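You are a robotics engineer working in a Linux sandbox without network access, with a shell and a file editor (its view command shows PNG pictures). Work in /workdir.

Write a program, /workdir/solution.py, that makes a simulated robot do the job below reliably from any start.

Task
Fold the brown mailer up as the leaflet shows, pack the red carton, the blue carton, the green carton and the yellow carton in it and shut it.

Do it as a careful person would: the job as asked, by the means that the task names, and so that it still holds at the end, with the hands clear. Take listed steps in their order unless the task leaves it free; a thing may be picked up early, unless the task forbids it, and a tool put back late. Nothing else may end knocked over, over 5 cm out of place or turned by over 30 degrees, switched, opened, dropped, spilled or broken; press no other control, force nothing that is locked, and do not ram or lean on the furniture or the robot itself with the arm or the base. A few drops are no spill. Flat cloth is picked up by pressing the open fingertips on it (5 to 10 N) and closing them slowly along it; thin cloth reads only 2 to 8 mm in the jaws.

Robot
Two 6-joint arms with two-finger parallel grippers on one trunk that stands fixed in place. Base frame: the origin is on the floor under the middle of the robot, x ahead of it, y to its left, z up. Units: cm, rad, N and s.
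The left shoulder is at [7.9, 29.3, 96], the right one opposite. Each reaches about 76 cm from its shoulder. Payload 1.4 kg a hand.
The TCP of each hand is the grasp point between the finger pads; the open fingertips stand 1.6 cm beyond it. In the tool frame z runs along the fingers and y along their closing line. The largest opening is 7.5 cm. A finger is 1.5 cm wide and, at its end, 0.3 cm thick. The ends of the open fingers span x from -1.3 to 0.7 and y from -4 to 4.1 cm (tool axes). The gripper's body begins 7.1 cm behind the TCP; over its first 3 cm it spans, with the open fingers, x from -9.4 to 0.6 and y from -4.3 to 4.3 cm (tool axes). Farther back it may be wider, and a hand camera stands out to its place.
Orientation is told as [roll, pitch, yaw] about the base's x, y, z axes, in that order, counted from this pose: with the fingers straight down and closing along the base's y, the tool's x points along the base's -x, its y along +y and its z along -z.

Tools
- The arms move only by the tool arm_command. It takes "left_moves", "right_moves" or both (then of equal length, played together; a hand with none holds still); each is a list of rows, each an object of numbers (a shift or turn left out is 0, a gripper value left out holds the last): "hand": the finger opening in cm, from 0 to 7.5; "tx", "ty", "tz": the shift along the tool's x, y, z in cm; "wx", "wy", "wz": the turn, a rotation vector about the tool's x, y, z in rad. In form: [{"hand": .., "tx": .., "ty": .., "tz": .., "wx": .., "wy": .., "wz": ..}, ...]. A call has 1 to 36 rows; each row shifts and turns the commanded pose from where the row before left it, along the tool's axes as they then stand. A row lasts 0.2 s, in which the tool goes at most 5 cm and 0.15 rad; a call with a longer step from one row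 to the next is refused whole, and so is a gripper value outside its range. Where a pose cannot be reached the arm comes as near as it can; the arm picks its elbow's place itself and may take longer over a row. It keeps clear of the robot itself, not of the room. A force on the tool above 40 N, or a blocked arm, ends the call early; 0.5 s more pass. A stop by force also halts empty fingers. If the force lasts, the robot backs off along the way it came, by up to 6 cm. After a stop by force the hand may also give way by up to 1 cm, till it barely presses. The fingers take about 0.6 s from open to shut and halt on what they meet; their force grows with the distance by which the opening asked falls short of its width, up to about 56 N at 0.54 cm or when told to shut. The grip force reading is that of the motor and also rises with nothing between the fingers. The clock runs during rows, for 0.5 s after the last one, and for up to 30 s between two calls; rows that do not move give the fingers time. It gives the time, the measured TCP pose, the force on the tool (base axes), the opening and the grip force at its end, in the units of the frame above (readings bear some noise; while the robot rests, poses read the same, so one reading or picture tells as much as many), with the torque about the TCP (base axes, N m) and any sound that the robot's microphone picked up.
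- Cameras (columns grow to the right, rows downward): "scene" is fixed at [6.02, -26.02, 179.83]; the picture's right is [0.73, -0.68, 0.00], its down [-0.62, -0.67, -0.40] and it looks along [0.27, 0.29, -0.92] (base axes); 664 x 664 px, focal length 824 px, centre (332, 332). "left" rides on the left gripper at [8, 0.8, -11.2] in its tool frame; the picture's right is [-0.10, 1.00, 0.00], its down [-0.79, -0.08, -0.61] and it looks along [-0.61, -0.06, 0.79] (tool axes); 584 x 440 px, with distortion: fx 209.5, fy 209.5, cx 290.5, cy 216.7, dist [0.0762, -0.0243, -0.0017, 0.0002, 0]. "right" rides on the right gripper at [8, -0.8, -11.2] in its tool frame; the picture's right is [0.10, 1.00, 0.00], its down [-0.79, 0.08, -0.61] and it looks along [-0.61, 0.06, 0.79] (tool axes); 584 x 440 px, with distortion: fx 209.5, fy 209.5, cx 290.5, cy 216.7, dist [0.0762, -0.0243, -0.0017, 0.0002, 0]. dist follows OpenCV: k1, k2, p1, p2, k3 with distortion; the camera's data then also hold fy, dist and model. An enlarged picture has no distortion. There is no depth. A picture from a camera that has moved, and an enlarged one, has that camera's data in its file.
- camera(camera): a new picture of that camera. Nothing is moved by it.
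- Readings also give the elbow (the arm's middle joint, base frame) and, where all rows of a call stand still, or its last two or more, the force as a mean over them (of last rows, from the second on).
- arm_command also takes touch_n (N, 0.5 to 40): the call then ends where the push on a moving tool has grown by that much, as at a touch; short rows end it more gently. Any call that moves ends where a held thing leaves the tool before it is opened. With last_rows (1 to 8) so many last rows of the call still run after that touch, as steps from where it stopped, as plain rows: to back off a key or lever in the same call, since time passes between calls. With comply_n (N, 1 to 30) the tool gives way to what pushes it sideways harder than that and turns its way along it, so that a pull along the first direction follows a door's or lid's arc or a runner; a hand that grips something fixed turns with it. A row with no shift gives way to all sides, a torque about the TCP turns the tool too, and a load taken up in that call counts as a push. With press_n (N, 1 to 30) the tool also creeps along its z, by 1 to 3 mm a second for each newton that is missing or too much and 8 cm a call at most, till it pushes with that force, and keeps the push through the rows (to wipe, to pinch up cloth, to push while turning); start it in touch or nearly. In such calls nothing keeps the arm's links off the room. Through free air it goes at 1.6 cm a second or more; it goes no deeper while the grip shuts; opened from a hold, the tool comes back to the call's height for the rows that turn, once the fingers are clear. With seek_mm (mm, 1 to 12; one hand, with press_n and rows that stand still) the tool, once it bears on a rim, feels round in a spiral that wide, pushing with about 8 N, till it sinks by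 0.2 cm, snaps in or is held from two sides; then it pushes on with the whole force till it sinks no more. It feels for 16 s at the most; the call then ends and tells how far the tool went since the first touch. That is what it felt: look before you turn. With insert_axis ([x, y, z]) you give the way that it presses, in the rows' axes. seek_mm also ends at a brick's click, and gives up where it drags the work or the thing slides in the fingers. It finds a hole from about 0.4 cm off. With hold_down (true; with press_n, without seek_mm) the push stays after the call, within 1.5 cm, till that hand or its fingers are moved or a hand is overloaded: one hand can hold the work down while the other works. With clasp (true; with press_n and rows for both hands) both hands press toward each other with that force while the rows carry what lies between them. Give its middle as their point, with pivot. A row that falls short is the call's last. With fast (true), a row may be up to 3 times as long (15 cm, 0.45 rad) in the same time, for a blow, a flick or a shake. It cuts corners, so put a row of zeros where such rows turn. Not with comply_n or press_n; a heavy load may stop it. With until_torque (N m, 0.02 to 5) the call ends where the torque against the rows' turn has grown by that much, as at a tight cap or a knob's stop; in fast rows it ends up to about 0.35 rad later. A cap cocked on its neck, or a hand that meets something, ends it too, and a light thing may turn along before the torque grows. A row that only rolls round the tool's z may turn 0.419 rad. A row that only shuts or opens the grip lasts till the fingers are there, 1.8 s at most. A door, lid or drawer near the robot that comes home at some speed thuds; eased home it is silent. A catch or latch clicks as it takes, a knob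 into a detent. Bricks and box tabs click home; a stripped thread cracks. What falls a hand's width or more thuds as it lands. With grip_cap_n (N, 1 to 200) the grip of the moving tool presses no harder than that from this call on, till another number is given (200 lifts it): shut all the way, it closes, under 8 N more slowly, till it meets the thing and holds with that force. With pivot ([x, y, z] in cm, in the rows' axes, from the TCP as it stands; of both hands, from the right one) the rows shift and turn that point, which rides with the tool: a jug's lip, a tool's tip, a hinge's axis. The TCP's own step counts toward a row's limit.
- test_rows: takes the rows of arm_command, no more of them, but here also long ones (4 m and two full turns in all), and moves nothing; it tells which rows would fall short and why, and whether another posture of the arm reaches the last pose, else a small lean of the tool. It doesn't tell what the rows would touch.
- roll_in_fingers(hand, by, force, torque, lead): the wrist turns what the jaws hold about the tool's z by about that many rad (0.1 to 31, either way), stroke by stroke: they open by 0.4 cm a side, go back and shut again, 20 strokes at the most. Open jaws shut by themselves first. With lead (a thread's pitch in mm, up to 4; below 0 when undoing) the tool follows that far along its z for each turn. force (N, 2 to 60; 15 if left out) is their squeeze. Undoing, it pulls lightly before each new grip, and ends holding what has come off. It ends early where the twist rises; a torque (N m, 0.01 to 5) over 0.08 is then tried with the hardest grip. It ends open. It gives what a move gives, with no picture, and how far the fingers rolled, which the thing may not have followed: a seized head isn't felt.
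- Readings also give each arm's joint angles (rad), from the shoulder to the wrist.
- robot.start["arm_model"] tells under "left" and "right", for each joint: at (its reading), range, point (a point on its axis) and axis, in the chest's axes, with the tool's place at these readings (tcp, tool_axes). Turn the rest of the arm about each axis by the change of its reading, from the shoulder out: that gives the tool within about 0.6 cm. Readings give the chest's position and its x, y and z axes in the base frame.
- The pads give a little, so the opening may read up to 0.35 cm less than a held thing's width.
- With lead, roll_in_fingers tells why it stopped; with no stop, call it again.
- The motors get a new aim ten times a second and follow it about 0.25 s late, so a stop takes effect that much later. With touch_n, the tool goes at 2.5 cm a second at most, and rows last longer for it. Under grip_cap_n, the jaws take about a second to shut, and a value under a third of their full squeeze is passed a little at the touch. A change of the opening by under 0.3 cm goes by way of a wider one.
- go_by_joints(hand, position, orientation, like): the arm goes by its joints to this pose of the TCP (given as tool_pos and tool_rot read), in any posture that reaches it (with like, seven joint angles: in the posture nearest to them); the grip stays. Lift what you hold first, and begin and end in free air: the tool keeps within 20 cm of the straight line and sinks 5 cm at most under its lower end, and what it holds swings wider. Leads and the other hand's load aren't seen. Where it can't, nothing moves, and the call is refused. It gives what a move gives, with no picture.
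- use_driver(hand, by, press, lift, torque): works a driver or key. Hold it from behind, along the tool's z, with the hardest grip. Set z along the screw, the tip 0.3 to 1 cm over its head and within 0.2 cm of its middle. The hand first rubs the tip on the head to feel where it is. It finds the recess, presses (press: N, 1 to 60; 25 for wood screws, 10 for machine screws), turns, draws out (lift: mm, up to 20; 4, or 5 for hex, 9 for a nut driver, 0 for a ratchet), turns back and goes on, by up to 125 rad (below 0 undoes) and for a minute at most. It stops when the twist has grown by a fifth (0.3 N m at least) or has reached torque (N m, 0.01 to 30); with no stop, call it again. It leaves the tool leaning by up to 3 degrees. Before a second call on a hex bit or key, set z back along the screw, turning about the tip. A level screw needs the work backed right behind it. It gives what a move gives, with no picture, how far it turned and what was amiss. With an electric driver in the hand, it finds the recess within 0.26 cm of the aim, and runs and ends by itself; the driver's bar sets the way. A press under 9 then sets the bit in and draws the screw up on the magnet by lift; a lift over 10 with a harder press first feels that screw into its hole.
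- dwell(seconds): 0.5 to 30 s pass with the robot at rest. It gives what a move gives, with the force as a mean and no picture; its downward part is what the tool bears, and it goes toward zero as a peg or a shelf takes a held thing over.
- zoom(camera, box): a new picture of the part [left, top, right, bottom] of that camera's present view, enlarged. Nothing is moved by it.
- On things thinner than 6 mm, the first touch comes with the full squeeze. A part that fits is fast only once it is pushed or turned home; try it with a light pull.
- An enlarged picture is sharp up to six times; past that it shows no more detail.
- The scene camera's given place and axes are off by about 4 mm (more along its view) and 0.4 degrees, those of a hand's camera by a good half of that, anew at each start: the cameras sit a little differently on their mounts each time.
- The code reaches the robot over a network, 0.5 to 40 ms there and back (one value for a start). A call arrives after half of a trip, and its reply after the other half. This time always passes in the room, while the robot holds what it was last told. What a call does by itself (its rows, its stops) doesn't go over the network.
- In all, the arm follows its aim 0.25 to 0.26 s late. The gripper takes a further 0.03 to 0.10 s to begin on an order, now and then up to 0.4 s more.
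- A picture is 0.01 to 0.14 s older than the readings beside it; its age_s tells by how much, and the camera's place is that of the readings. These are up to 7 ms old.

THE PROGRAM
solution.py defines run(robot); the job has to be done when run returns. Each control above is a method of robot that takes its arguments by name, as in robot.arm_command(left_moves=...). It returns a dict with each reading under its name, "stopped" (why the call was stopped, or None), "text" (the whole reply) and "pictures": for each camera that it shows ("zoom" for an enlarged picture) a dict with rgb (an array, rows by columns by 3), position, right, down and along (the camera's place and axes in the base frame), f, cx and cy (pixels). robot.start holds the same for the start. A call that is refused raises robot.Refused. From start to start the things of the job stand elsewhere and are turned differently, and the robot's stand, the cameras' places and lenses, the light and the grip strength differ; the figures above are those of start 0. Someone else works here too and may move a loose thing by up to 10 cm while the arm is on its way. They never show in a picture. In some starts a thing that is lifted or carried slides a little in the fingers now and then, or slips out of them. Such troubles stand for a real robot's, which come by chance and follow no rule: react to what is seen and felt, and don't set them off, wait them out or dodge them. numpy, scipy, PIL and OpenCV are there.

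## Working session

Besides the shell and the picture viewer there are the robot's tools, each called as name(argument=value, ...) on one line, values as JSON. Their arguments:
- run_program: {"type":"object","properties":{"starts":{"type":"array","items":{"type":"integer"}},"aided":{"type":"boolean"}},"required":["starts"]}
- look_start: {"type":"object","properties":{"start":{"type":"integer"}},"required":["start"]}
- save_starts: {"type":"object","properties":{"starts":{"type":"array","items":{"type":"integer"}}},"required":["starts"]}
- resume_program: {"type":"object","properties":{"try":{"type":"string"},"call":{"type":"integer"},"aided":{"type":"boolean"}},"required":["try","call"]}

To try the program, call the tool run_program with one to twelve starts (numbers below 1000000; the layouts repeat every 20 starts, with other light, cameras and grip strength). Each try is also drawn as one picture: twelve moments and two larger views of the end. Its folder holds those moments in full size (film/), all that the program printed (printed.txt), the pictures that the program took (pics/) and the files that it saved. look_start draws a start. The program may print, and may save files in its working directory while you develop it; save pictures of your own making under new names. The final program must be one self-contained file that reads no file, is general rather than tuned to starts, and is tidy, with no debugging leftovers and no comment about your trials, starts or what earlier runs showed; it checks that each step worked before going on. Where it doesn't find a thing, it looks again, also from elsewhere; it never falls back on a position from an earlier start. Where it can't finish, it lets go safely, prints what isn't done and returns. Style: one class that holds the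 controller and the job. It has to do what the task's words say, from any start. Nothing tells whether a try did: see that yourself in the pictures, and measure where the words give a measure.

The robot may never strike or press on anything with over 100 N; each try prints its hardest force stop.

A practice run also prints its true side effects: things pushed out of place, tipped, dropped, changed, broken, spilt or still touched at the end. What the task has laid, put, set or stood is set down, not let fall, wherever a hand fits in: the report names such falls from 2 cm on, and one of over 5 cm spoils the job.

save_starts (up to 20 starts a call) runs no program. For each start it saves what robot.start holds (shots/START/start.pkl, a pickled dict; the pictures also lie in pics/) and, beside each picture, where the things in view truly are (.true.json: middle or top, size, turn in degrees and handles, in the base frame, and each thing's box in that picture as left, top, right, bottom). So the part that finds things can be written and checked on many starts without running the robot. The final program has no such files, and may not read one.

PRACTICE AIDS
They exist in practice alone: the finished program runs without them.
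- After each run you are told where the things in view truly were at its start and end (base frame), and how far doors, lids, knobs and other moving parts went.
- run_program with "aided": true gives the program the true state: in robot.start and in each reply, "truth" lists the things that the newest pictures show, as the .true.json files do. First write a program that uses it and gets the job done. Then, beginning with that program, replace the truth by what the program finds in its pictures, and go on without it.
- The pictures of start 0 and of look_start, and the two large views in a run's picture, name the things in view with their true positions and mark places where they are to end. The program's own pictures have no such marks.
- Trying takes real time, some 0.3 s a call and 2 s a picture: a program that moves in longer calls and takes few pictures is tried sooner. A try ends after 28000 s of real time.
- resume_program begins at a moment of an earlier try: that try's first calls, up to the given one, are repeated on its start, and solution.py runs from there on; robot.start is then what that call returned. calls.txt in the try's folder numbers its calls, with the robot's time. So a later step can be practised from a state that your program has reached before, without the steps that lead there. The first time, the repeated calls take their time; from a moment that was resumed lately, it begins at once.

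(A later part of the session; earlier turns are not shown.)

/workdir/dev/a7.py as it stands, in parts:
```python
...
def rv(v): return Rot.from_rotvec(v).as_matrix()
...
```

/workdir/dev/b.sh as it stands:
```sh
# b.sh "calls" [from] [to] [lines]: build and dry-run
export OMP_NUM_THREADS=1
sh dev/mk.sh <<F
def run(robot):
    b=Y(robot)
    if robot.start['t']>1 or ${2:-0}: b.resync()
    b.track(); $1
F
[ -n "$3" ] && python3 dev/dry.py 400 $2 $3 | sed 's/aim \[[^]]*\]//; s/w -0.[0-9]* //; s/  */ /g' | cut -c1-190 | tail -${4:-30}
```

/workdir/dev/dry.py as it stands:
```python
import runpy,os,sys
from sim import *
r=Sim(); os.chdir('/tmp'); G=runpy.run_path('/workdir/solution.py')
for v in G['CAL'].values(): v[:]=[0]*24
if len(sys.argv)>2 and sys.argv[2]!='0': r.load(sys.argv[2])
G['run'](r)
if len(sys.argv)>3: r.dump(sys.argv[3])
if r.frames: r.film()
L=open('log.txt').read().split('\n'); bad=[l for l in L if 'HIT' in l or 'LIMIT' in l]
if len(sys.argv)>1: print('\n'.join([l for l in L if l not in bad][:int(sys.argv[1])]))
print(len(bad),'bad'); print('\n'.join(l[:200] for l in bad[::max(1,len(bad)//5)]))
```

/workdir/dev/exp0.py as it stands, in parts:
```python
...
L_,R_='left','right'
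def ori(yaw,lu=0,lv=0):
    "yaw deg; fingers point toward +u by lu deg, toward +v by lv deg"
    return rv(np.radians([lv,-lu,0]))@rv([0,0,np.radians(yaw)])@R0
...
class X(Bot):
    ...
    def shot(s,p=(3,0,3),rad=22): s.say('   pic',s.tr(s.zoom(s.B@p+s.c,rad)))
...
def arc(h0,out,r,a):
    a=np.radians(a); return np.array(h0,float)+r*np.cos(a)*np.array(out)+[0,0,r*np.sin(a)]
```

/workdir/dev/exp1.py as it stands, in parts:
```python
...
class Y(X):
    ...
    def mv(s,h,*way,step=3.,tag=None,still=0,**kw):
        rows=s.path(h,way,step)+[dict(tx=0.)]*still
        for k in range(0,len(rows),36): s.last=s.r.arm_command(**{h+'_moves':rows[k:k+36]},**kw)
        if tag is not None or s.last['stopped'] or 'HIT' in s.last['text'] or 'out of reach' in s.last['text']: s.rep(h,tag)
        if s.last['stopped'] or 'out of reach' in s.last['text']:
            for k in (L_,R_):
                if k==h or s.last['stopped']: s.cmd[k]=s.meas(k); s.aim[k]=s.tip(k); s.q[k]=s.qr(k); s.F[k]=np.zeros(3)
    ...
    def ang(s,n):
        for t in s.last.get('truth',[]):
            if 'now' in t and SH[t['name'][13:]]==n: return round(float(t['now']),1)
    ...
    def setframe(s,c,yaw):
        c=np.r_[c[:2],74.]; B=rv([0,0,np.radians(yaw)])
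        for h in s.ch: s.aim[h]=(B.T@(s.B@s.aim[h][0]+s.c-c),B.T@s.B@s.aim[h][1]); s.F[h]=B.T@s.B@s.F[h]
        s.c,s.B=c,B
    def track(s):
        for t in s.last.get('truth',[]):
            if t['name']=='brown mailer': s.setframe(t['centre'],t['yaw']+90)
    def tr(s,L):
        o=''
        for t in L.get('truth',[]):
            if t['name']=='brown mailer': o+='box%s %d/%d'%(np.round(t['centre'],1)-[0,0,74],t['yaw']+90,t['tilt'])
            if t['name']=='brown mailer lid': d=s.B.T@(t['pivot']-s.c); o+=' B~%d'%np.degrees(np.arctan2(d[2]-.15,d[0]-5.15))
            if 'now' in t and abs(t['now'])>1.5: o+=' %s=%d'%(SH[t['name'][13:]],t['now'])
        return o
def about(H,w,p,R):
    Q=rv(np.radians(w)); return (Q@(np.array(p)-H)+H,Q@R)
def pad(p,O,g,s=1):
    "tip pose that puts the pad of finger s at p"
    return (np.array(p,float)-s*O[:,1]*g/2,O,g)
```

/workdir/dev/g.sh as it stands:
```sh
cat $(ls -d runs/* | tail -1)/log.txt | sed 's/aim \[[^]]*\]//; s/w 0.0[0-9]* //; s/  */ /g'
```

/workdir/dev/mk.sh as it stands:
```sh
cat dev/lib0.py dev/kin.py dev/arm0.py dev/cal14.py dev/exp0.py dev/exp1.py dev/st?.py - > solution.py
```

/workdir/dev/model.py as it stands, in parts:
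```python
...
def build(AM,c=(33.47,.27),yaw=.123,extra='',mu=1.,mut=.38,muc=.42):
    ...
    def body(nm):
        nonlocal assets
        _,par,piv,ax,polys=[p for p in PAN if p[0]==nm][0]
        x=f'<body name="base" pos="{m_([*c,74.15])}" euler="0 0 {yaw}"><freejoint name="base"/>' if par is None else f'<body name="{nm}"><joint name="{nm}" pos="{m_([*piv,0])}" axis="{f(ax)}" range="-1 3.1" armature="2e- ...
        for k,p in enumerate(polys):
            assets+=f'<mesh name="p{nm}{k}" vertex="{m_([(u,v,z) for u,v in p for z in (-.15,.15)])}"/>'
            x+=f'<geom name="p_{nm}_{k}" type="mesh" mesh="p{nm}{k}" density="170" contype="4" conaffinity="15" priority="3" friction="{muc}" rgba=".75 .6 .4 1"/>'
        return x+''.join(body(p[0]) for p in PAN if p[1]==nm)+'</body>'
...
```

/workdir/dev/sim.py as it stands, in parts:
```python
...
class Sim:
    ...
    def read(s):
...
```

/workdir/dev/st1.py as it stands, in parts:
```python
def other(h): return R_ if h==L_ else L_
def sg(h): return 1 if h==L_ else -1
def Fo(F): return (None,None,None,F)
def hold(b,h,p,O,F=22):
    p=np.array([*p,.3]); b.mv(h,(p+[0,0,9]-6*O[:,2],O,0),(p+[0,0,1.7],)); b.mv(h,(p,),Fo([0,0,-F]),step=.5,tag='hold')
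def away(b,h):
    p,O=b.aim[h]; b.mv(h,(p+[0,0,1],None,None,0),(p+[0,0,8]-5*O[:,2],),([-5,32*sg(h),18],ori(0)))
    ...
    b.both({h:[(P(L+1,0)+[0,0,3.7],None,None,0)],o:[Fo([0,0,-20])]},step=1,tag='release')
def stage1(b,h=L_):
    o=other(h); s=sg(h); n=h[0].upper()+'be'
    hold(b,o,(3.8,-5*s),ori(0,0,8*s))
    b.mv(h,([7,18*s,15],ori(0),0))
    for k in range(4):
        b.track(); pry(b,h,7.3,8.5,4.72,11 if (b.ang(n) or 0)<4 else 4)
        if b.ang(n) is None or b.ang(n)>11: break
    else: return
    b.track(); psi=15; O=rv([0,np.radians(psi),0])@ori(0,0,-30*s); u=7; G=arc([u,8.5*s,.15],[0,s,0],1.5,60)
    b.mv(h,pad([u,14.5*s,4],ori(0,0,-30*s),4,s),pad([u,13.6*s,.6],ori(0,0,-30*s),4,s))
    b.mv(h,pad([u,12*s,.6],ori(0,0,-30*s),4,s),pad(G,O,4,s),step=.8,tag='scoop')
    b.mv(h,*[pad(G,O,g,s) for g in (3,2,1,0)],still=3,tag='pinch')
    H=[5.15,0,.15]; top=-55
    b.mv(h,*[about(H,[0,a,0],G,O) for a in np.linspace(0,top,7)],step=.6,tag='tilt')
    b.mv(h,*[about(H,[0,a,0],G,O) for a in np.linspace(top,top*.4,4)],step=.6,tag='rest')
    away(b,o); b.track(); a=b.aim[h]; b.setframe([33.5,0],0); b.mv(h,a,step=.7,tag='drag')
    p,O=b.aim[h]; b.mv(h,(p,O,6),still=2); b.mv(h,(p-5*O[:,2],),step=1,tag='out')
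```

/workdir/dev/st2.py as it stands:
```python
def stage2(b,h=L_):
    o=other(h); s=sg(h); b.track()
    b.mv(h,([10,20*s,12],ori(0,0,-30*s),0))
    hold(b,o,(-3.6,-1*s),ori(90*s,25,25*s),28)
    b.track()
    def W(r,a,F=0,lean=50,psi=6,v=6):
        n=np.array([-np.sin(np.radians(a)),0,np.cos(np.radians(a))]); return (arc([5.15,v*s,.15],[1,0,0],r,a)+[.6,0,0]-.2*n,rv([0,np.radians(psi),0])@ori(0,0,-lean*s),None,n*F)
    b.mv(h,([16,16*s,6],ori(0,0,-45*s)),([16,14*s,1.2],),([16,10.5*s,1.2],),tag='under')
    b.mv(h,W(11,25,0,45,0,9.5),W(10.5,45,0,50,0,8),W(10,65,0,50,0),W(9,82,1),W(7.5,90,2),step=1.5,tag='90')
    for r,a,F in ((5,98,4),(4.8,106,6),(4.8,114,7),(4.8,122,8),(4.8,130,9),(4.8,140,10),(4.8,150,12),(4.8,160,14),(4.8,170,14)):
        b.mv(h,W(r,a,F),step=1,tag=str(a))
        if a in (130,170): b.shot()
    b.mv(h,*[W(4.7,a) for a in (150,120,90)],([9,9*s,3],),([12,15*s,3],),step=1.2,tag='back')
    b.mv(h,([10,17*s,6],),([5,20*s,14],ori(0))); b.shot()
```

```bash
cd /workdir; python3 - <<'E'
s=open('dev/exp1.py').read()
s=s.replace("if t['name']=='brown mailer lid':","if t['name']=='brown mailer lid' and 'pivot' in t:")
open('dev/exp1.py','w').write(s)
s=open('dev/st1.py').read()
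s=s.replace("H=[5.15,0,.15]; top=-55","away(b,o); H=[5.15,0,.15]; top=-68").replace("away(b,o); b.track(); a=","b.track(); a=")
open('dev/st1.py','w').write(s)
s=open('dev/st2.py').read()
s=s.replace("hold(b,o,(-3.6,-1*s),ori(90*s,25,25*s),28)","hold(b,o,(-3.6,0*s),ori(90*s,12,15*s),24)")
s=s.replace("([16,16*s,6],ori(0,0,-45*s)),([16,14*s,1.2],),([16,10.5*s,1.2],)","([21,12*s,9],ori(0,0,-45*s)),([21.5,10*s,3],),([21.5,5.5*s,3],)").replace("W(11,25,0,45,0,9.5),W(10.5,45,0,50,0,8),W(10,65,0,50,0)","W(17,25,0,45,0,5.5),W(17,45,0,50,0,5.5),W(15,65,0,50,0)")
open('dev/st2.py','w').write(s)
E
sh dev/b.sh "stage1(b); stage2(b)" 0 2 19 | cut -c1-130
```

```text
out 39.7 l at [ 6.36 11.75 6.34] F [ 6.1 -2.5 -1.8] w 6.0 box[33.1 -1.6 0.2] 0/0 B=20 Lbe=28
hold 47.6 r at [-3.8 0.01 0.43] F [-1.6 -0.5 29.9] box[33.1 -1.6 0.1] 0/0 B=20 Lbe=28
under 50.1 l at [21.29 5.48 3.08] F [-24.7 3.2 1.6] box[33.1 -1.6 0.1] 0/0 B=21 Lbe=28
90 54.2 l at [5.87 6.05 7.69] F [ 9. 0.6 -0.9] box[33.2 -1.6 0.1] 0/0 B=89 Lid=2 Lbe=28
98 55.3 l at [5.5 5.95 5.37] F [6.4 0.7 4. ] box[33.1 -1.6 0.1] 0/0 B=94 Lbe=28
106 56.0 l at [5.36 5.92 4.85] F [12.5 -0.6 1. ] box[33.1 -1.6 0.2] 0/0 B=95 Lbe=27
114 56.7 l at [5.14 5.99 4.44] F [13.7 -0.7 1.7] box[32.9 -1.5 0.2] 1/0 B=95 Lbe=27
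122 57.4 l at [4.98 6.1 3.98] F [15.3 -0.3 2.7] box[32.8 -1.4 0.2] 2/0 B=95 Lbe=26
130 58.1 l at [4.91 6.2 3.46] F [16.7 0.4 3.7] box[32.7 -1.4 0.1] 3/0 B=95 Lbe=26
 pic box[32.7 -1.4 0.1] 3/0 B=95 Lbe=26
140 58.8 l at [4.89 6.33 2.64] F [13.1 0.4 7.7] box[32.7 -1.4 0.1] 3/0 B=94 Lbe=25
150 59.5 l at [4.9 6.7 1.39] F [13.2 0.3 8. ] box[32.6 -1.3 0.1] 3/0 B=93 Lbe=26
 pic box[32.5 -1.3 0.1] 4/0 B=92 Lbe=28
 pic box[32.4 -1.3 0.1] 5/0 B=42 Lbe=28

3 bad
160 60.2 l at [4.87 7.14 0.14] F [13.9 1.1 8.5] ["sound HIT [('l_rail', 'p_Lw_0')]"] box[32.5 -1.3 0.1] 4/0 B=92 Lbe=28
170 60.9 l at [4.85 7.13 0.14] F [11.6 10.5 23. ] ["sound HIT [('l_rail', 'p_Lw_0')]"] box[32.5 -1.3 0.1] 4/0 B=92 Lbe=28
back 65.4 l at [12.1 15.04 2.94] F [-9.3 -2.1 2.2] ["sound HIT [('l_rail', 'p_Lw_0')]"] box[32.4 -1.3 0.1] 5/0 B=43 Lbe=28
```

run_program(starts=[14], aided=true)

```text
start 14: the program ran to its end; ended at 78 s after 41 calls; force stops 0; side effects: mailer is still touched; picture: runs/021_start14/film.png
truly, at the start (base frame, cm): brown mailer middle [33.5, 0.3, 74.1], turned -83.0 degrees; red carton middle [50.5, 20.3, 75.0], turned -134.0 degrees; brown mailer inside top [33.9, 0.3, 74.3], turned -83.0 degrees; blue carton middle [49.8, -21.6, 75.0], turned 89.0 degrees; green carton middle [58.0, 20.4, 75.0], turned 83.0 degrees; yellow carton middle [55.6, -16.1, 75.0], turned -110.0 degrees; brown mailer right inner wall middle [35.6, -17.3, 74.1], turned to -0.0 degrees (shut 90.0, open 0.0); brown mailer left inner wall middle [31.3, 17.8, 74.1], turned to -0.0 degrees (shut 90.0, open 0.0); brown mailer right wall top middle [35.3, -14.3, 74.1], turned to -0.0 degrees (shut 90.0, open 0.0); brown mailer right front ear middle [27.1, -11.3, 74.1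], turned to -0.0 degrees (shut 90.0, open 0.0); brown mailer left wall top middle [31.7, 14.8, 74.1], turned to -0.0 degrees (shut 90.0, open 0.0); brown mailer right outer wall middle [34.9, -11.3, 74.1], turned to -0.0 degrees (shut 90.0, open 0.0)
truly, at the end (base frame, cm): brown mailer middle [31.6, 0.6, 74.1], turned -79.0 degrees; red carton middle [50.5, 20.3, 75.0], turned -134.0 degrees; brown mailer inside top [32.0, 0.6, 74.3], turned -79.0 degrees; blue carton middle [50.5, -21.6, 75.0], turned 78.0 degrees; green carton middle [58.0, 20.4, 75.0], turned 83.0 degrees; yellow carton middle [55.6, -16.1, 75.0], turned -110.0 degrees; brown mailer front wall middle [23.9, -0.9, 74.2], turned to 1.2 degrees (shut 90.0, open 0.0); brown mailer right front ear middle [26.0, -11.4, 74.2], turned to 0.7 degrees (shut 90.0, open 0.0); brown mailer left lid wing middle [41.6, 12.3, 82.2], turned to 1.5 degrees (shut 90.0, open 0.0); brown mailer back wall middle [38.5, 1.9, 76.2], turned to 48.7 degrees (shut 90.0, open 0.0); brown mailer left front ear middle [22.0, 9.7, 74.2], turned to 1.0 degrees (shut 90.0, open 0.0); brown mailer right outer wall middle [33.8, -10.8, 74.2], turned to 0.4 degrees (shut 90.0, open 0.0); brown mailer left outer wall middle [29.5, 12.0, 74.2], turned to 0.0 degrees (shut 90.0, open 0.0); brown mailer left back ear middle [35.5, 11.8, 77.0], turned to 36.1 degrees (shut 90.0, open 0.0); brown mailer right wall top middle [34.3, -13.9, 74.2], turned to 0.0 degrees (shut 90.0, open 0.0); brown mailer right back ear middle [40.3, -8.7, 76.1], turned to 0.2 degrees (shut 90.0, open 0.0)
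truly, parts that move: brown mailer right inner wall turns from 90 (shut) to 0 (open) degrees: -0 at the start, -0 to -0 on the way, -0 at the end; brown mailer left inner wall turns from 90 (shut) to 0 (open) degrees: -0 at the start, -0 to -0 on the way, -0 at the end; brown mailer right wall top turns from 90 (shut) to 0 (open) degrees: -0 at the start, -0 to -0 on the way, 0 at the end; brown mailer right front ear turns from 90 (shut) to 0 (open) degrees: -0 at the start, -0 to 0.7 on the way, 0.7 at the end; brown mailer left wall top turns from 90 (shut) to 0 (open) degrees: -0 at the start, -0 to 0.7 on the way, 0.7 at the end; brown mailer right outer wall turns from 90 (shut) to 0 (open) degrees: -0 at the start, -0 to 0.6 on the way, 0.4 at the end; brown mailer right back ear turns from 90 (shut) to 0 (open) degrees: 0 at the start, 0 to 0.2 on the way, 0.2 at the end; brown mailer back wall turns from 90 (shut) to 0 (open) degrees: -0 at the start, -2.4 to 94.8 on the way, 48.7 at the end
```

```bash
cd /workdir; sh dev/g.sh | tail -17
```

```text
out 49.1 l at [ 5.55 12.37 6.15] F [ 2.1 0.3 -2.1] w 6.04 box[33.2 0. 0.2] 1/0 Lbe=36 B=23 B~25
hold 57.1 r at [-4.37 -0.47 0.02] F [ 0.1 0.1 21.4] box[33.2 0. 0.1] 1/0 B=23 Lbe=36
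under 59.7 l at [21.2 5.63 3.31] F [-7.1 0.7 1.3] box[33.2 0. 0.1] 1/0 B~24 B=23 Lbe=36
90 63.9 l at [5.51 6.07 7.66] F [ 5. 0.7 -1.9] box[33.2 -0.1 0.1] 1/0 Lbe=36 B~91 Lid=4 B=90
98 65.0 l at [5.08 5.99 5.53] F [3.7 1.8 3.8] box[33.2 -0.1 0.1] 1/0 Lbe=36 B=94 B~94 Lid=1
106 65.8 l at [4.89 5.87 5.42] F [9.4 4.6 7.7] box[33.1 -0.1 0.1] 1/0 Lbe=36 B=94 B~95
114 66.5 l at [3.85 6.24 4.32] F [8.5 0.5 0.3] box[32.4 0.3 0.2] 5/0 Lbe=36 B=94 B~102
122 67.2 l at [3.18 6.58 3.6 ] F [ 9.2 0.7 -1.2] box[32. 0.5 0.2] 8/0 Lbe=36 B=94 B~107
130 68.0 l at [2.92 6.86 2.81] F [10.1 1. -0.8] box[31.8 0.5 0.1] 9/0 Lbe=36 B=94 B~108
 pic box[31.8 0.5 0.1] 9/0 Lbe=36 B=94 B~108
140 68.8 l at [2.7 7.18 1.9 ] F [10. 1.9 2.1] box[31.7 0.6 0.1] 10/0 Lbe=36 B=94 B~110
150 69.5 l at [2.64 7.51 0.75] F [9.2 4.9 6.6] box[31.7 0.6 0.1] 10/0 Lbe=36 B=89 B~106
160 70.2 l at [ 2.56 7.79 -0.22] F [ 5.6 6.7 13.3] box[31.6 0.6 0.1] 11/0 Lbe=36 B=85 Lw=2 B~102
170 71.0 l at [ 2.4 7.79 -0.42] F [ 6.2 14.4 23.6] box[31.6 0.6 0.1] 11/0 Lbe=36 B=85 Lw=2 B~102
 pic box[31.6 0.6 0.1] 11/0 Lbe=36 B=85 Lw=2 B~102
back 75.6 l at [12.21 15.05 2.92] F [-5.3 -0.1 1.5] box[31.6 0.6 0.1] 11/0 Lbe=36 B=48 B~65
 pic box[31.6 0.6 0.1] 11/0 B=48 Lbe=36
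```

```bash
cd /workdir
sed -i 's/def stage1(b,h=L_):/def stage1(b,h=L_,X=33.5,out=True):/; s/\[33.5,0\],0/[X,0],0/; s/^    p,O=b.aim\[h\]; b.mv(h,(p,O,6)/    if out: p,O=b.aim[h]; b.mv(h,(p,O,6)/' dev/st1.py
cat > dev/st3.py <<'E'
def stage3(b,h=R_):
    o=other(h); s=sg(h); b.track(); A=b.aim[o]
    b.mv(o,about([5.15,0,.15],[0,22,0],*A),step=.6,tag='tiltback')
    def W(a,F,lu=25,r=4.6):
        n=np.array([np.sin(np.radians(a)),0,np.cos(np.radians(a))]); return (arc([-5.15,3*s,.15],[-1,0,0],r,a)-.35*n,ori(-90*s,lu,-15*s),None,n*F)
    b.mv(h,([-11,12*s,8],ori(-45*s,15,-20*s),0),([-12,3*s,4],ori(-90*s,35,-15*s)),([-12,3*s,.6],),([-9.6,3*s,.6],),tag='under')
    b.mv(o,A,step=.6); p,O=A; b.mv(o,(p,O,6),still=2); b.mv(o,(p-5*O[:,2],),step=1,tag='out'); b.track()
    hold(b,o,(1.8,-3*s),ori(90*s,-8,12*s),26)
    b.mv(h,W(30,2,35),W(50,4,35),W(70,4),W(90,4),step=.7,tag='90')
    for a,F in ((105,4),(120,5),(130,6),(140,7),(150,9),(160,12),(170,15)):
        b.mv(h,W(a,F,35),step=1,tag=str(a))
        if a in (130,170): b.shot()
    b.mv(h,*[W(a,0) for a in (150,120,90,55)],([-9,6*s,9],),step=1.2,tag='back'); b.shot()
E
sh dev/b.sh "stage1(b,X=41,out=False); stage3(b)" 0 2 21 | cut -c1-170
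```

```text
rest 36.0 l at [6.45 9.18 2.23] F [-5.5 1.3 2.2] w 0.22 box[33.4 -0.4 0.7] 9/3 B=20 Lbe=58
drag 39.3 l at [7.06 9.17 2.22] F [-7.5 0.6 1.3] w 0.22 box[40.1 0.4 1.2] -2/9 B=20 Lbe=58
tiltback 41.0 l at [8.72 8.66 1.64] F [-13.4 1.3 3.5] w 0.21 box[41.5 -0.1 3.5] -3/29 B=20 Lid=8 Lbe=58
under 45.3 r at [-9.69 -3.28 0.62] F [-3.3 -4.3 4.1] box[41.5 -0.2 2.8] 0/25 B=20 Lid=4 Lbe=59
out 49.6 l at [ 6.67 11.67 6.33] F [ 7.3 -1.7 -1. ] w 6.0 box[40.7 -1.3 0.6] 0/4 B=20 Lbe=28
hold 56.4 l at [1.75 3.01 0.4 ] F [-0.5 0.9 27.2] box[40.8 -1.4 0.1] 0/0 B=21 Lbe=28
90 59.7 r at [-3.88 -2.71 5.78] F [-5.2 -4.2 1.7] box[40.8 -1.4 0.1] 0/0 B=21 Lbe=28
105 60.6 r at [-3.44 -2.85 5.37] F [1.5 0.5 3.9] box[40.8 -1.4 0.1] 0/0 B=21 Lbe=28
120 61.5 r at [-2.53 -3.3 4.77] F [-4.9 -3.8 3.2] box[40.8 -1.4 0.1] 0/0 B=21 Lbe=28
130 62.2 r at [-2.08 -3.42 4.13] F [-4.9 -3.7 3.3] box[40.9 -1.4 0.1] 0/0 B=21 Lbe=28
 pic box[40.9 -1.4 0.1] 0/0 B=21 Lbe=28
140 62.9 r at [-1.85 -3.57 3.26] F [-4.9 -3.6 3.3] box[40.9 -1.4 0.2] 0/0 B=21 Lbe=28
150 63.6 r at [-1.88 -3.75 2.15] F [-4.9 -3.5 3.2] box[40.9 -1.4 0.1] 0/0 B=21 Lbe=28
160 64.3 r at [-2.41 -4.05 0.71] F [-4.9 -3.6 2.9] box[40.9 -1.4 0.1] 0/0 B=21 Lbe=28
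170 65.0 r at [-2.08 -4.03 0.46] F [-11.2 -5. 23.4] box[40.9 -1.4 0.1] 0/0 B=20 Lbe=28
 pic box[40.9 -1.4 0.1] 0/0 B=20 Lbe=28
back 68.9 r at [-8.87 -5.81 9.08] F [ 2.6 6.3 -1.7] box[41. -1.4 0.1] 1/0 B=21 Lbe=28
 pic box[41. -1.4 0.1] 1/0 B=21 Lbe=28

0 bad
```

```bash
cd /workdir; sed -i 's/(\[-12,3\*s,.6\],),(\[-9.6,3\*s,.6\],)/([-11,3*s,.5],),([-7.9,3*s,.5],)/' dev/st3.py
sh dev/b.sh "stage1(b,X=41,out=False); stage3(b)" 0 2 17 | cut -c1-170
```

```text
out 49.8 l at [ 6.67 11.67 6.33] F [ 7.3 -1.7 -1. ] w 6.0 box[41.7 -1.3 2. ] 0/20 B=20 Lbe=28
hold 56.6 l at [1.84 2.97 0.39] F [-1.2 0.9 27.1] box[41.6 -1.4 0.1] 1/0 F=15 B=20 Lbe=28
90 59.7 r at [-3.85 -2.7 5.8 ] F [-5.3 -4.2 1.7] box[41.8 -1.5 0.1] 2/0 F=1 B=21 Lbe=28
105 60.6 r at [-3.43 -2.84 5.38] F [1.5 0.5 3.8] box[41.8 -1.5 0.1] 2/0 F=1 B=21 Lbe=28
120 61.5 r at [-2.53 -3.28 4.78] F [-5. -3.7 3.1] box[41.9 -1.5 0.1] 2/0 F=1 B=21 Lbe=28
130 62.2 r at [-2.07 -3.41 4.13] F [-5. -3.6 3.2] box[41.9 -1.5 0.1] 3/0 F=1 B=21 Lbe=28
 pic box[41.9 -1.5 0.1] 3/0 F=1 B=21 Lbe=28
140 62.9 r at [-1.84 -3.55 3.26] F [-5. -3.5 3.2] box[41.9 -1.5 0.1] 3/0 F=1 B=21 Lbe=28
150 63.6 r at [-1.87 -3.72 2.16] F [-5. -3.5 3. ] box[41.9 -1.5 0.1] 3/0 F=1 B=21 Lbe=28
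160 64.3 r at [-2.42 -4.04 0.68] F [-5. -3.6 2.8] box[41.9 -1.5 0.1] 3/0 F=1 B=21 Lbe=28
170 65.0 r at [-2.09 -4.01 0.46] F [-11.4 -4.9 23.4] box[41.9 -1.5 0.1] 3/0 F=1 B=20 Lbe=28
 pic box[41.9 -1.5 0.1] 3/0 F=1 B=20 Lbe=28
back 68.9 r at [-8.85 -5.82 9.08] F [ 2.8 6.2 -1.7] box[42. -1.5 0.1] 3/0 F=1 B=21 Lbe=28
 pic box[42. -1.5 0.1] 3/0 F=1 B=21 Lbe=28

1 bad
LIMIT left [ 2.63 4.24 15.11] [ 0.59 1.04 0.55 1.56 1.32 -0.98]
```

run_program(starts=[14], aided=true)

```text
start 14: the program ran to its end; ended at 79 s after 39 calls; force stops 0; side effects: mailer is still touched; picture: runs/022_start14/film.png
truly, at the start (base frame, cm): brown mailer middle [33.5, 0.3, 74.1], turned -83.0 degrees; red carton middle [50.5, 20.3, 75.0], turned -134.0 degrees; brown mailer inside top [33.9, 0.3, 74.3], turned -83.0 degrees; blue carton middle [49.8, -21.6, 75.0], turned 89.0 degrees; green carton middle [58.0, 20.4, 75.0], turned 83.0 degrees; yellow carton middle [55.6, -16.1, 75.0], turned -110.0 degrees; brown mailer right inner wall middle [35.6, -17.3, 74.1], turned to -0.0 degrees (shut 90.0, open 0.0); brown mailer left inner wall middle [31.3, 17.8, 74.1], turned to -0.0 degrees (shut 90.0, open 0.0); brown mailer right wall top middle [35.3, -14.3, 74.1], turned to -0.0 degrees (shut 90.0, open 0.0); brown mailer right front ear middle [27.1, -11.3, 74.1], turned to -0.0 degrees (shut 90.0, open 0.0); brown mailer left wall top middle [31.7, 14.8, 74.1], turned to -0.0 degrees (shut 90.0, open 0.0); brown mailer right outer wall middle [34.9, -11.3, 74.1], turned to -0.0 degrees (shut 90.0, open 0.0)
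truly, at the end (base frame, cm): brown mailer middle [40.0, 0.2, 74.1], turned -86.0 degrees; red carton middle [50.5, 20.3, 75.0], turned -134.0 degrees; brown mailer inside top [40.4, 0.2, 74.3], turned -86.0 degrees; blue carton middle [50.5, -21.6, 75.0], turned 77.0 degrees; green carton middle [58.0, 20.4, 75.0], turned 83.0 degrees; yellow carton middle [55.6, -16.1, 75.0], turned -110.0 degrees; brown mailer back wall middle [47.6, 0.7, 75.2], turned to 23.4 degrees (shut 90.0, open 0.0); brown mailer front wall middle [34.6, -0.2, 76.9], turned to 84.1 degrees (shut 90.0, open 0.0); brown mailer left back ear middle [46.2, 10.9, 76.4], turned to 36.6 degrees (shut 90.0, open 0.0); brown mailer left outer wall middle [39.1, 11.7, 74.1], turned to 0.0 degrees (shut 90.0, open 0.0); brown mailer right front ear middle [33.9, -10.6, 76.6], turned to -38.0 degrees (shut 90.0, open 0.0); brown mailer left front ear middle [32.5, 9.9, 76.6], turned to -38.0 degrees (shut 90.0, open 0.0); brown mailer left wall top middle [38.9, 14.8, 74.2], turned to -0.0 degrees (shut 90.0, open 0.0); brown mailer lid middle [54.7, 1.2, 78.4], turned to 0.4 degrees (shut 90.0, open 0.0); brown mailer left lid wing middle [54.1, 10.9, 78.4], turned to 0.1 degrees (shut 90.0, open 0.0); brown mailer left inner wall middle [38.7, 17.8, 74.2], turned to -0.0 degrees (shut 90.0, open 0.0)
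truly, parts that move: brown mailer right inner wall turns from 90 (shut) to 0 (open) degrees: -0 at the start, -0 to -0 on the way, -0 at the end; brown mailer left inner wall turns from 90 (shut) to 0 (open) degrees: -0 at the start, -0 to -0 on the way, -0 at the end; brown mailer right wall top turns from 90 (shut) to 0 (open) degrees: -0 at the start, -0 to -0 on the way, 0 at the end; brown mailer right front ear turns from 90 (shut) to 0 (open) degrees: -0 at the start, -78.5 to 0.9 on the way, -38 at the end; brown mailer left wall top turns from 90 (shut) to 0 (open) degrees: -0 at the start, -0 to -0 on the way, -0 at the end; brown mailer right outer wall turns from 90 (shut) to 0 (open) degrees: -0 at the start, -0 to 0.9 on the way, 0.1 at the end; brown mailer right back ear turns from 90 (shut) to 0 (open) degrees: 0 at the start, 0 to 0.2 on the way, 0.2 at the end; brown mailer back wall turns from 90 (shut) to 0 (open) degrees: -0 at the start, -2.2 to 60.1 on the way, 23.4 at the end
```

```bash
cd /workdir; sh dev/g.sh | tail -17
```

```text
drag 47.6 l at [6.04 9.86 2.42] F [-3.8 0.2 1.9] w 0.21 box[40.7 0.1 0.3] 1/1 Lbe=57 B=23 B~25
tiltback 49.3 l at [7.37 9.53 1.66] F [-6.5 0.7 0.9] w 0.21 box[40.8 0.2 2.1] -1/21 Lbe=57 B=23 B~2 Lid=11 T=4
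under 53.9 r at [-8.24 -3.36 0.5 ] F [-2.5 -2.4 2.4] box[40.6 0.2 2.3] -1/23 Lbe=57 B=24 B~2 Lid=9
out 59.1 l at [ 5.88 12.12 6.24] F [ 5.1 -1.5 -1.3] w 5.95 box[40.2 0.2 2.2] 3/23 Lbe=36 B=30
hold 65.8 l at [1.51 3.33 0. ] F [-2.4 0.5 23.1] box[39.9 0.1 0.1] 4/0 F=43 B=23 Lbe=36 B~24
90 69.0 r at [-4.91 -2.97 5.18] F [-6.6 -3.2 0.9] box[39.9 0.1 0.1] 4/0 F=96 B=23 Lbe=36 B~24
105 69.9 r at [-4.67 -3.21 4.44] F [-3.6 0.6 1.3] box[39.9 0.2 0.1] 4/0 F=100 B=23 Lbe=36 B~24
120 70.8 r at [-3.32 -3.23 4.21] F [-5.7 -0.6 1.8] box[39.9 0.2 0.1] 4/0 F=117 B=23 Lbe=36 B~24
130 71.6 r at [-2.68 -3.23 3.81] F [-6.2 -1.6 3.2] box[39.9 0.2 0.1] 4/0 F=126 B=23 Lbe=36 B~24
 pic box[39.9 0.2 0.1] 4/0 F=126 B=23 Lbe=36 B~24
140 72.4 r at [-2.17 -3.24 3.34] F [-5.6 -0.4 5. ] box[40. 0.2 0.1] 4/0 F=135 B=23 Lbe=36 B~24
150 73.1 r at [-1.8 -3.31 2.82] F [-10.9 -0.7 14.7] box[40. 0.2 0.1] 4/0 F=141 B=23 Rfe=-11 Lbe=36 Lfe=-11
160 73.9 r at [-1.54 -3.32 2.16] F [-14.6 -0. 25.1] box[40. 0.2 0.1] 4/0 F=149 B=23 Rfe=-31 Lbe=36 Lfe=-31
170 74.6 r at [-1.26 -3.34 1.19] F [-11.7 -1.3 27.6] box[40. 0.2 0.1] 4/0 F=161 Rfe=-78 B=23 Lfe=-78 Lbe=36
 pic box[40. 0.2 0.1] 4/0 F=161 Rfe=-78 B=23 Lfe=-78 Lbe=36
back 78.7 r at [-8.8 -5.88 8.92] F [ 1.3 2.3 -1.5] box[40. 0.2 0.1] 4/0 B=23 F=84 Lbe=36 Rfe=-38 Lfe=-38 B~24
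 pic box[40. 0.2 0.1] 4/0 B=23 F=84 Lbe=36 Rfe=-38 Lfe=-38 B~24
```

```bash
cd /workdir
cat > dev/st2.py <<'E'
def stage2(b,h=L_):
    o=other(h); s=sg(h); b.track()
    b.mv(h,([10,20*s,12],ori(0,0,-30*s),0))
    hold(b,o,(0,-16.5*s),ori(0,0,8*s),24)
    b.track()
    def W(r,a,F=0,lean=0,v=-3.5,psi=0):
        n=np.array([-np.sin(np.radians(a)),0,np.cos(np.radians(a))]); return (arc([5.15,v*s,.15],[1,0,0],r,a)+[.6,0,0]-.15*n,rv([0,np.radians(psi),0])@ori(0,0,-lean*s),None,n*F)
    b.mv(h,([21,12*s,9],ori(0,0,-45*s)),([21.5,10*s,3],),([21.5,5.5*s,3],),tag='under')
    b.mv(h,*[W(17,a,0,45,5.5) for a in (25,45,65,85)],W(17,88,0,10,2,4),W(15,88,0,4,psi=4),W(8.3,90,1,4,psi=4),step=1.5,tag='90')
    for r,a,F in ((8,100,2.5),(8,110,3),(7.5,120,3),(6,130,3),(5.1,140,6),(5.1,150,14),(5.1,160,20),(5.1,168,20)):
        b.mv(h,W(r,a,F,4),step=1,tag=str(a))
        if a in (168,): b.shot()
    b.mv(h,W(5.1,150),W(6.5,125),W(8.3,105),W(8.3,85),W(9,75,psi=10),step=1.2,tag='back')
    b.mv(h,([10,-3*s,22],),([5,10*s,24],ori(0))); b.shot()
E
cat > dev/st3.py <<'E'
def stage3(b,h=R_):
    o=other(h); s=sg(h); b.track(); away(b,h)
    a=b.ang('B') or 88; G=arc([5.15,0,.15],[1,0,0],18.2,a); O=ori(90*s,0,22*s)
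    b.mv(o,(G-5*O[:,2],O,7.5),(G,)); b.mv(o,(G,O,0),still=3,tag='pinch'); G=np.array([5.15,0,18.35])
    b.mv(o,(G,O)); b.setframe([42,0],0); b.mv(o,(G,O),step=1.5,tag='carried')
    p,Q=about([5.15,0,.15],[0,17,0],G,O); b.mv(o,(p+[0,0,1],Q),step=1,tag='tilted')
    def W(a,F,lu=30,r=4.8,v=-3.5):
        n=np.array([np.sin(np.radians(a)),0,np.cos(np.radians(a))]); return (arc([-5.15,v*s,.15],[-1,0,0],r,a)-.35*n,ori(-90*s,lu,-20*s),None,n*F)
    b.mv(h,([-14,12*s,8],ori(-45*s,15,-20*s),0),([-12.5,0,4],ori(-90*s,35,-20*s)),([-12,0,.5],),([-8.3,0,.5],),tag='under')
    p,Q=about([5.15,0,.15],[0,17,0],G,O); b.mv(o,(p,Q),(p,Q,7.5),step=1,still=2); b.mv(o,(p-5*Q[:,2],),tag='out'); b.shot(); b.track()
    O=ori(90*s,10,15*s); b.mv(o,([-1,-9*s,20],O,0),([0,-6*s,8],),([0,-6*s,3],)); b.mv(o,([0,-6*s,.3],),Fo([0,0,-22]),step=.5,tag='hold')
    b.mv(h,W(45,3,35,4.3,0),W(70,4,30,4.6,0),W(90,4,v=0),W(110,4,v=0),step=.7,tag='110')
    b.mv(h,W(80,0,v=0),W(45,0,35,v=0),step=1)
    b.mv(o,([0,-6*s,2],None,None,0),([0,-12*s,4],),([0,-16.5*s,3],ori(0,0,8*s)),([0,-16.5*s,1.7],)); b.mv(o,([0,-16.5*s,.3],),Fo([0,0,-24]),step=.5,tag='hold'); b.track()
    b.mv(h,W(45,0,35),W(80,1,20),W(110,3,10),W(125,4,10),step=.8,tag='125')
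    for a,F in ((140,6),(150,14),(160,20),(168,20)): b.mv(h,W(a,F,10),step=1,tag=str(a))
    b.mv(h,*[W(a,0,10) for a in (150,120,90,70)],([-9,0,9],),step=1.2,tag='back'); b.shot()
E
sh dev/b.sh "stage1(b); stage2(b); stage3(b)" 0 3 40 | cut -c1-170
```

```text
scoop 22.4 l at [7.61 7.92 2.09] F [-7.3 4. 1.1] w 4.0 box[33.7 -0.1 0.2] 6/0 Lbe=55
pinch 24.3 l at [6.99 9.27 1.48] F [-0.6 -0.2 3.1] w 0.19 box[33.7 -0.2 0.2] 7/0 Lbe=58
tilt 32.9 l at [4.63 8.64 2.79] F [ 2.1 -1. 6.8] w 0.22 box[34.1 -1.3 0.2] 14/0 B=55 Lbe=52
rest 36.0 l at [6.45 9.18 2.23] F [-5.5 1.3 2.2] w 0.22 box[33.4 -0.4 0.7] 9/3 B=20 Lbe=58
drag 37.1 l at [7.12 9.17 2.23] F [-6.1 0.5 1.8] w 0.22 box[33.4 0. 0.8] 0/5 B=20 Lbe=58
out 39.7 l at [ 6.36 11.75 6.34] F [ 6.1 -2.5 -1.8] w 6.0 box[33.1 -1.6 0.2] 0/0 B=20 Lbe=28
hold 46.0 r at [ 0. -16.72 0.23] F [ 0.6 -0.5 23.1] box[33.1 -1.6 0.2] 0/0 B=20 Lbe=28
under 48.5 l at [21.27 5.46 3.1 ] F [-24.7 3.1 1.5] box[33.1 -1.6 0.2] 0/0 B=21 Lbe=28 Ri=1
100 55.9 l at [ 3.92 -3.26 8.15] F [12.5 -9.2 2.8] box[32.2 -1.7 0.2] 3/0 B=97 Lid=4 Lbe=28 Lo=-2 Rt=-1 Ri=1
110 56.8 l at [ 2.71 -3.37 7.83] F [11.4 -7.9 3.1] box[32. -1.7 0.4] 4/1 B=105 Lid=5 Lbe=27 Lo=-6 Lt=2 Li=2 Rt=-1 Ri=1
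120 57.7 l at [ 1.61 -3.3 6.8 ] F [10.2 -7.2 2.7] box[31.9 -1.7 0.4] 4/1 B=115 Lid=3 Lbe=16 Lo=-7 Lt=2 Li=2 Rfe=1 Rbe=-2 Ro=1 Rt=-1 Ri=1
130 58.6 l at [ 1.7 -3.18 5.04] F [ 3.9 -0.7 4.5] box[31.8 -1.7 0.3] 4/0 B=122 Lbe=7 Lo=-3 Lt=1 Rt=-1 Ri=1
140 59.5 l at [ 1.1 -3.05 3.81] F [ 4.4 -1. 7.4] box[31.7 -1.7 0.2] 4/0 B=134 Rbe=-3
150 60.6 l at [ 0.31 -3.1 2.89] F [ 8.9 -3. 11.3] box[31.7 -1.7 0.1] 5/0 B=148 Lbe=-13 Rbe=-13
160 61.5 l at [-0.21 -3.11 1.91] F [ 6.4 -1.8 15.1] box[31.6 -1.7 0.1] 5/0 B=160 Lbe=-27 Rbe=-23
168 62.2 l at [-0.4 -3.11 1.29] F [ 4.4 -2.1 16.7] box[31.6 -1.7 0.1] 5/0 B=167 Lbe=-39 Rbe=-29
 pic box[31.6 -1.7 0.1] 5/0 B=167 Lbe=-39 Rbe=-29
 pic box[31.6 -1.8 0.2] 5/0 B=90 Lbe=28 Rt=-1 Ri=1
pinch 76.9 l at [ 5.1 0.08 18.47] F [ 1.6 -0.8 2.4] w 0.17 box[31.6 -1.9 0.3] 5/0 B=89 Lbe=28
carried 79.7 l at [ 5.23 0. 18.38] F [-22.1 12.6 -10.7] w 0.2 box[42.2 -0.2 0.3] 0/1 B=89 Lbe=28
tilted 81.4 l at [ 4.15 -0.11 18.01] F [-48. 14.8 1.1] w 0.21 box[42.1 -0. 0.1] -1/0 B=94 Lid=3 T=-20 Lbe=28
under 86.1 r at [-12.4 -0.55 0.23] F [-63.5 -15.6 88.5] box[41.9 0.2 0.2] -2/0 B=94 T=-15 Lbe=25
out 88.3 l at [ 6.69 4.12 17.15] F [-18.4 4. -14.1] w 7.5 box[41.8 0.3 0.2] -2/0 B=90 Lbe=28
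 pic box[41.8 0.3 0.2] -2/0 B=90 Lbe=28
hold 106.5 l at [ 0.08 16.68 0.23] F [-3. -0. 21.5] box[42.7 0.6 0.2] -6/0 B=90 Lbe=28 Li=1
125 110.2 r at [-1.31 3.44 4.57] F [-5.9 -6.4 0.6] box[42.8 0.7 0.2] -6/0 B=90 Lbe=28 Li=1
140 111.1 r at [-0.39 3.1 3.56] F [-6. -6.2 0.8] box[42.8 0.7 0.2] -6/0 B=90 Lbe=28 Li=1
150 112.2 r at [0.24 2.24 2.34] F [-5.8 -5.8 1.3] box[42.9 0.7 0.2] -6/0 B=90 Lbe=28 Li=1
160 113.1 r at [-0.06 1.36 0.84] F [-6. -5.9 1. ] box[42.9 0.7 0.2] -6/0 B=90 Lbe=28 Li=1
168 113.8 r at [-0.31 1.29 0.46] F [-4.6 -4.9 8.2] box[42.9 0.7 0.2] -6/0 B=90 Lbe=28 Lt=-1 Li=1
back 117.9 r at [-9.02 0.33 9.03] F [ 3.2 6.5 -0.6] box[43.4 0.9 0.2] -6/0 B=90 Lbe=28 Li=1
 pic box[43.4 0.9 0.2] -6/0 B=90 Lbe=28 Li=1

92 bad
LIMIT left [ 6.46 -0.75 16.14] [0.65 1.03 0.55 1.54 1.43 0.67]
LIMIT left [ 6. 7.4 23.6] [0.56 0.87 0.54 1.77 1.55 0.57]
LIMIT left [-0.8 8.4 17.6] [ 0.57 1.68 -1.12 2.3 1.43 -1.02]
LIMIT left [0. 6. 0.3] [ 0.61 2.23 -1.34 1.96 1.45 -0.98]
LIMIT left [ 0. 13.93 3.57] [ 0.41 2.1 -1.27 2.13 1.45 -0.52]
LIMIT left [ 0. 16.5 0.3] [ 0.26 2.13 -1.1 2.08 1.43 0.22]
```

```bash
cd /workdir; sed -i 's/\[X,0\],0/[X,4*s],0/' dev/st1.py
python3 - <<'E'
s=open('dev/st2.py').read()
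s=s.replace("W(17,88,0,10,2,4),W(15,88,0,4,psi=4),W(8.3,90,1,4,psi=4)","W(16,88,0,25,2,4),W(11,88,0,15,psi=4),W(8.3,90,1,4,psi=4)")
s=s.replace("b.mv(h,([10,-3*s,22],),([5,10*s,24],ori(0)))","b.mv(h,([10,5*s,12],),([8,19*s,14],ori(0)))")
open('dev/st2.py','w').write(s)
E
cat > dev/st3.py <<'E'
def stage3(b,h=R_,X=39):
    o=other(h); s=sg(h); b.track(); away(b,h)
    d=X-b.c[0]; O=ori(90*s,35,15*s)
    b.mv(o,([-2,-16*s,14],ori(45*s,15,10*s),0),([0,0,8],O),([3,0,3],)); b.mv(o,([4.8+d,0,3],),step=1,tag='slid'); b.track()
    a=b.ang('B') or 88; O=ori(90*s,35,15*s)
    b.mv(o,([1,0,5],),([1,0,18.5],O)); b.mv(o,(arc([5.15,0,.15],[1,0,0],18.3,a),),(arc([5.15,0,.15],[1,0,0],17.5,a-28),),step=1,tag='tilted')
    def W(a,F,lu=30,r=4.8,v=-3.5):
        n=np.array([np.sin(np.radians(a)),0,np.cos(np.radians(a))]); return (arc([-5.15,v*s,.15],[-1,0,0],r,a)-.35*n,ori(-90*s,lu,-20*s),None,n*F)
    H=np.array([-5.15,3.5*s,.15]); O=rv([0,-np.radians(35),0])@ori(-90*s,0,-20*s); G=arc(H,[-1,0,0],2.2,55); k=1 if O[0,1]<0 else -1
    b.mv(h,([-10,14*s,12],ori(-45*s,15,-20*s),5),pad(G+[-5,0,5],O,5,k),pad(G+[-2,0,0],O,5,k)); b.mv(h,pad(G,O,5,k),step=1,tag='under')
    b.mv(o,([2,-3*s,19],),([-2,-16*s,16],ori(45*s,15,10*s)),tag='leant'); b.shot()
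    b.mv(h,*[pad(G,O,g,k) for g in (4,3,2,1,0)],still=3,tag='pinch')
    b.mv(h,*[about(H,[0,a,0],G,O) for a in (15,30,48)],step=.6,tag='swung')
    b.mv(h,*[about(H,[0,a,0],G,O) for a in (30,15,-3)],step=.6,tag='rest')
    b.track(); a=b.aim[h]; b.setframe([X,0],0); b.mv(h,a,step=.7,tag='drag')
    p,O=b.aim[h]; b.mv(h,(p,O,3),still=2); b.mv(h,(p-5*O[:,2],),step=1,tag='out'); b.track()
    hold(b,o,(0,-16.5*s),ori(0,0,8*s),24)
    b.mv(h,(W(35,0,35,6.5)[0],None,0),W(35,0,35),W(55,1,35),W(80,2,20),W(110,3,10),W(125,4,10),step=.8,tag='125')
    for a,F in ((140,6),(150,14),(160,20),(168,20)): b.mv(h,W(a,F,10),step=1,tag=str(a))
    b.mv(h,*[W(a,0,10) for a in (150,120,90,70)],([-9,0,9],),step=1.2,tag='back'); b.shot()
E
cat > dev/hinge.py <<'E'
class Hinge:
    def __init__(h,s):
        h.s=s; h.M=np.array([HL[n] for n in s.hn])*.01; h.j=[s.m.joint(n).id for n in s.hn]; h.top=np.array([np.full(len(h.j),.23),np.zeros(len(h.j))]); s.m.dof_damping[s.hv]=.02*h.M; h.step(0)
    def step(h,dt):
        s=h.s; q=s.d.qpos[s.hq]; top=h.top[0]=np.maximum(h.top[0],abs(q)); e=.23+.42*(top-.23); h.top[1]=np.clip(h.top[1],q-e,q+e)
        s.m.qpos_spring[s.hq]=h.top[1]; s.m.jnt_stiffness[h.j]=h.M*(.8+.35*np.exp(-(top-.23)/.6))/e
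E
sed -i 's/range="-1 3.1"/range="-2 3.1"/' dev/model.py
sh dev/b.sh "stage1(b); stage2(b); stage3(b)" 0 3 24 | cut -c1-170
```

```text
leant 91.6 l at [-1.68 16.05 16.16] F [-2.6 -0.2 1.6] box[39.9 3.2 2.2] 0/19 B=96 Lbe=-41 Rbe=-41
 pic box[39.9 3.2 2.2] 0/19 B=96 Lbe=-41 Rbe=-41
pinch 93.7 r at [-5.8 -3.32 2.57] F [0.7 0.5 5.1] w 0.24 box[38.9 3.4 0.9] 0/8 F=44 B=91 Lbe=-44 Rbe=-44
drag 101.6 r at [-5.78 -4.04 1.75] F [ 1.3 5.6 -4.1] w 0.25 box[39.1 -0.2 0.5] 0/3 F=48 B=92 Lbe=-44 Rbe=-44
out 104.2 r at [-8.51 -5.33 5.64] F [ 4.6 4.1 -4.4] w 3.0 box[39.1 -0.2 0.2] 0/0 F=47 B=93 Lbe=-44 Rbe=-44
hold 109.6 l at [ 0.02 16.73 0.24] F [ 1.8 0.5 23. ] box[39.1 -0.2 0.2] 0/0 F=47 B=93 Lbe=-44 Li=1 Rbe=-44
125 115.5 r at [-2.49 3.44 4.35] F [-7.6 -4.3 2.8] box[40. -0.1 0.2] 2/0 F=119 B=93 Lbe=-44 Lt=-1 Li=1 Rbe=-44
140 116.4 r at [-1.42 3.47 3.62] F [-8.2 -4.1 5.6] box[40.1 -0.1 0.2] 2/0 F=134 B=93 Lfe=-3 Lbe=-44 Lt=-1 Li=1 Rfe=-3 Rbe=-44
150 117.5 r at [-0.24 3.41 3.01] F [-9. -3.4 10.5] box[41.4 0. 0.1] 4/0 F=139 B=93 Lfe=-6 Lbe=-44 Rfe=-6 Rbe=-44
160 118.4 r at [0.02 3.26 2.15] F [-8.2 -2.4 16. ] box[42.7 0.2 0.1] 5/0 F=138 B=93 Lfe=-6 Lbe=-44 Rfe=-6 Rbe=-44
168 119.1 r at [-2.04 2.01 0.19] F [-3.2 1.1 5.4] box[42.9 0.2 0.2] 5/0 F=97 B=93 Lbe=-44 Li=1 Rbe=-44
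back 123.2 r at [-8.98 0.32 9.04] F [ 3.1 6.1 -0.9] box[43.3 0.3 0.2] 7/0 F=77 B=93 Lbe=-44 Li=1 Rbe=-44
 pic box[43.3 0.3 0.2] 7/0 F=77 B=93 Lbe=-44 Li=1 Rbe=-44

9 bad
90 54.8 l at [ 6.18 -3.91 8.51] F [-9.5 8.4 -1.7] ["sound HIT [('l_rail', 'p_T_0')]"] box[32.3 2.5 0.2] 2/0 B=82 Lid=4 Lbe=29 Ri=2
LIMIT left [ 8.22 -3.5 8.8 ] [0.63 1.18 0.6 1.5 1.47 0.62]
back 65.7 l at [ 6.81 -2.31 8.31] F [-21.8 15.1 -4.4] ["sound HIT [('l_cam', 'p_T_0')]"] box[31.5 2.4 0.2] 4/0 B=93 Lbe=-44 Rbe=-44 Rt=-1 Ri=1
LIMIT left [ 8.67 -1.38 9.6 ] [0.59 1.15 0.62 1.51 1.47 0.58]
LIMIT left [ 9.11 0.75 10.4 ] [0.55 1.25 0.38 1.66 1.48 0.54]
LIMIT left [ 9.56 2.88 11.2 ] [0.51 1.22 0.4 1.67 1.49 0.5 ]
LIMIT left [10. 5. 12.] [0.47 1.15 0.52 1.63 1.49 0.46]
swung 96.8 r at [-4.01 -3.26 2.35] F [-6.8 -3.8 2.3] w 0.24 ["sound HIT [('p_T_0', 'r_m5')]"] box[39.8 3.5 0.7] 0/5 F=95 B=88 Lbe=-44 Rbe=-44
rest 100.1 r at [-6.67 -3.48 1.8 ] F [1.3 1.1 4.3] w 0.25 ["sound HIT [('p_T_0', 'r_m5')]"] box[38. 3.3 0.5] 0/3 F=48 B=92 Lbe=-44 Rbe=-44
```

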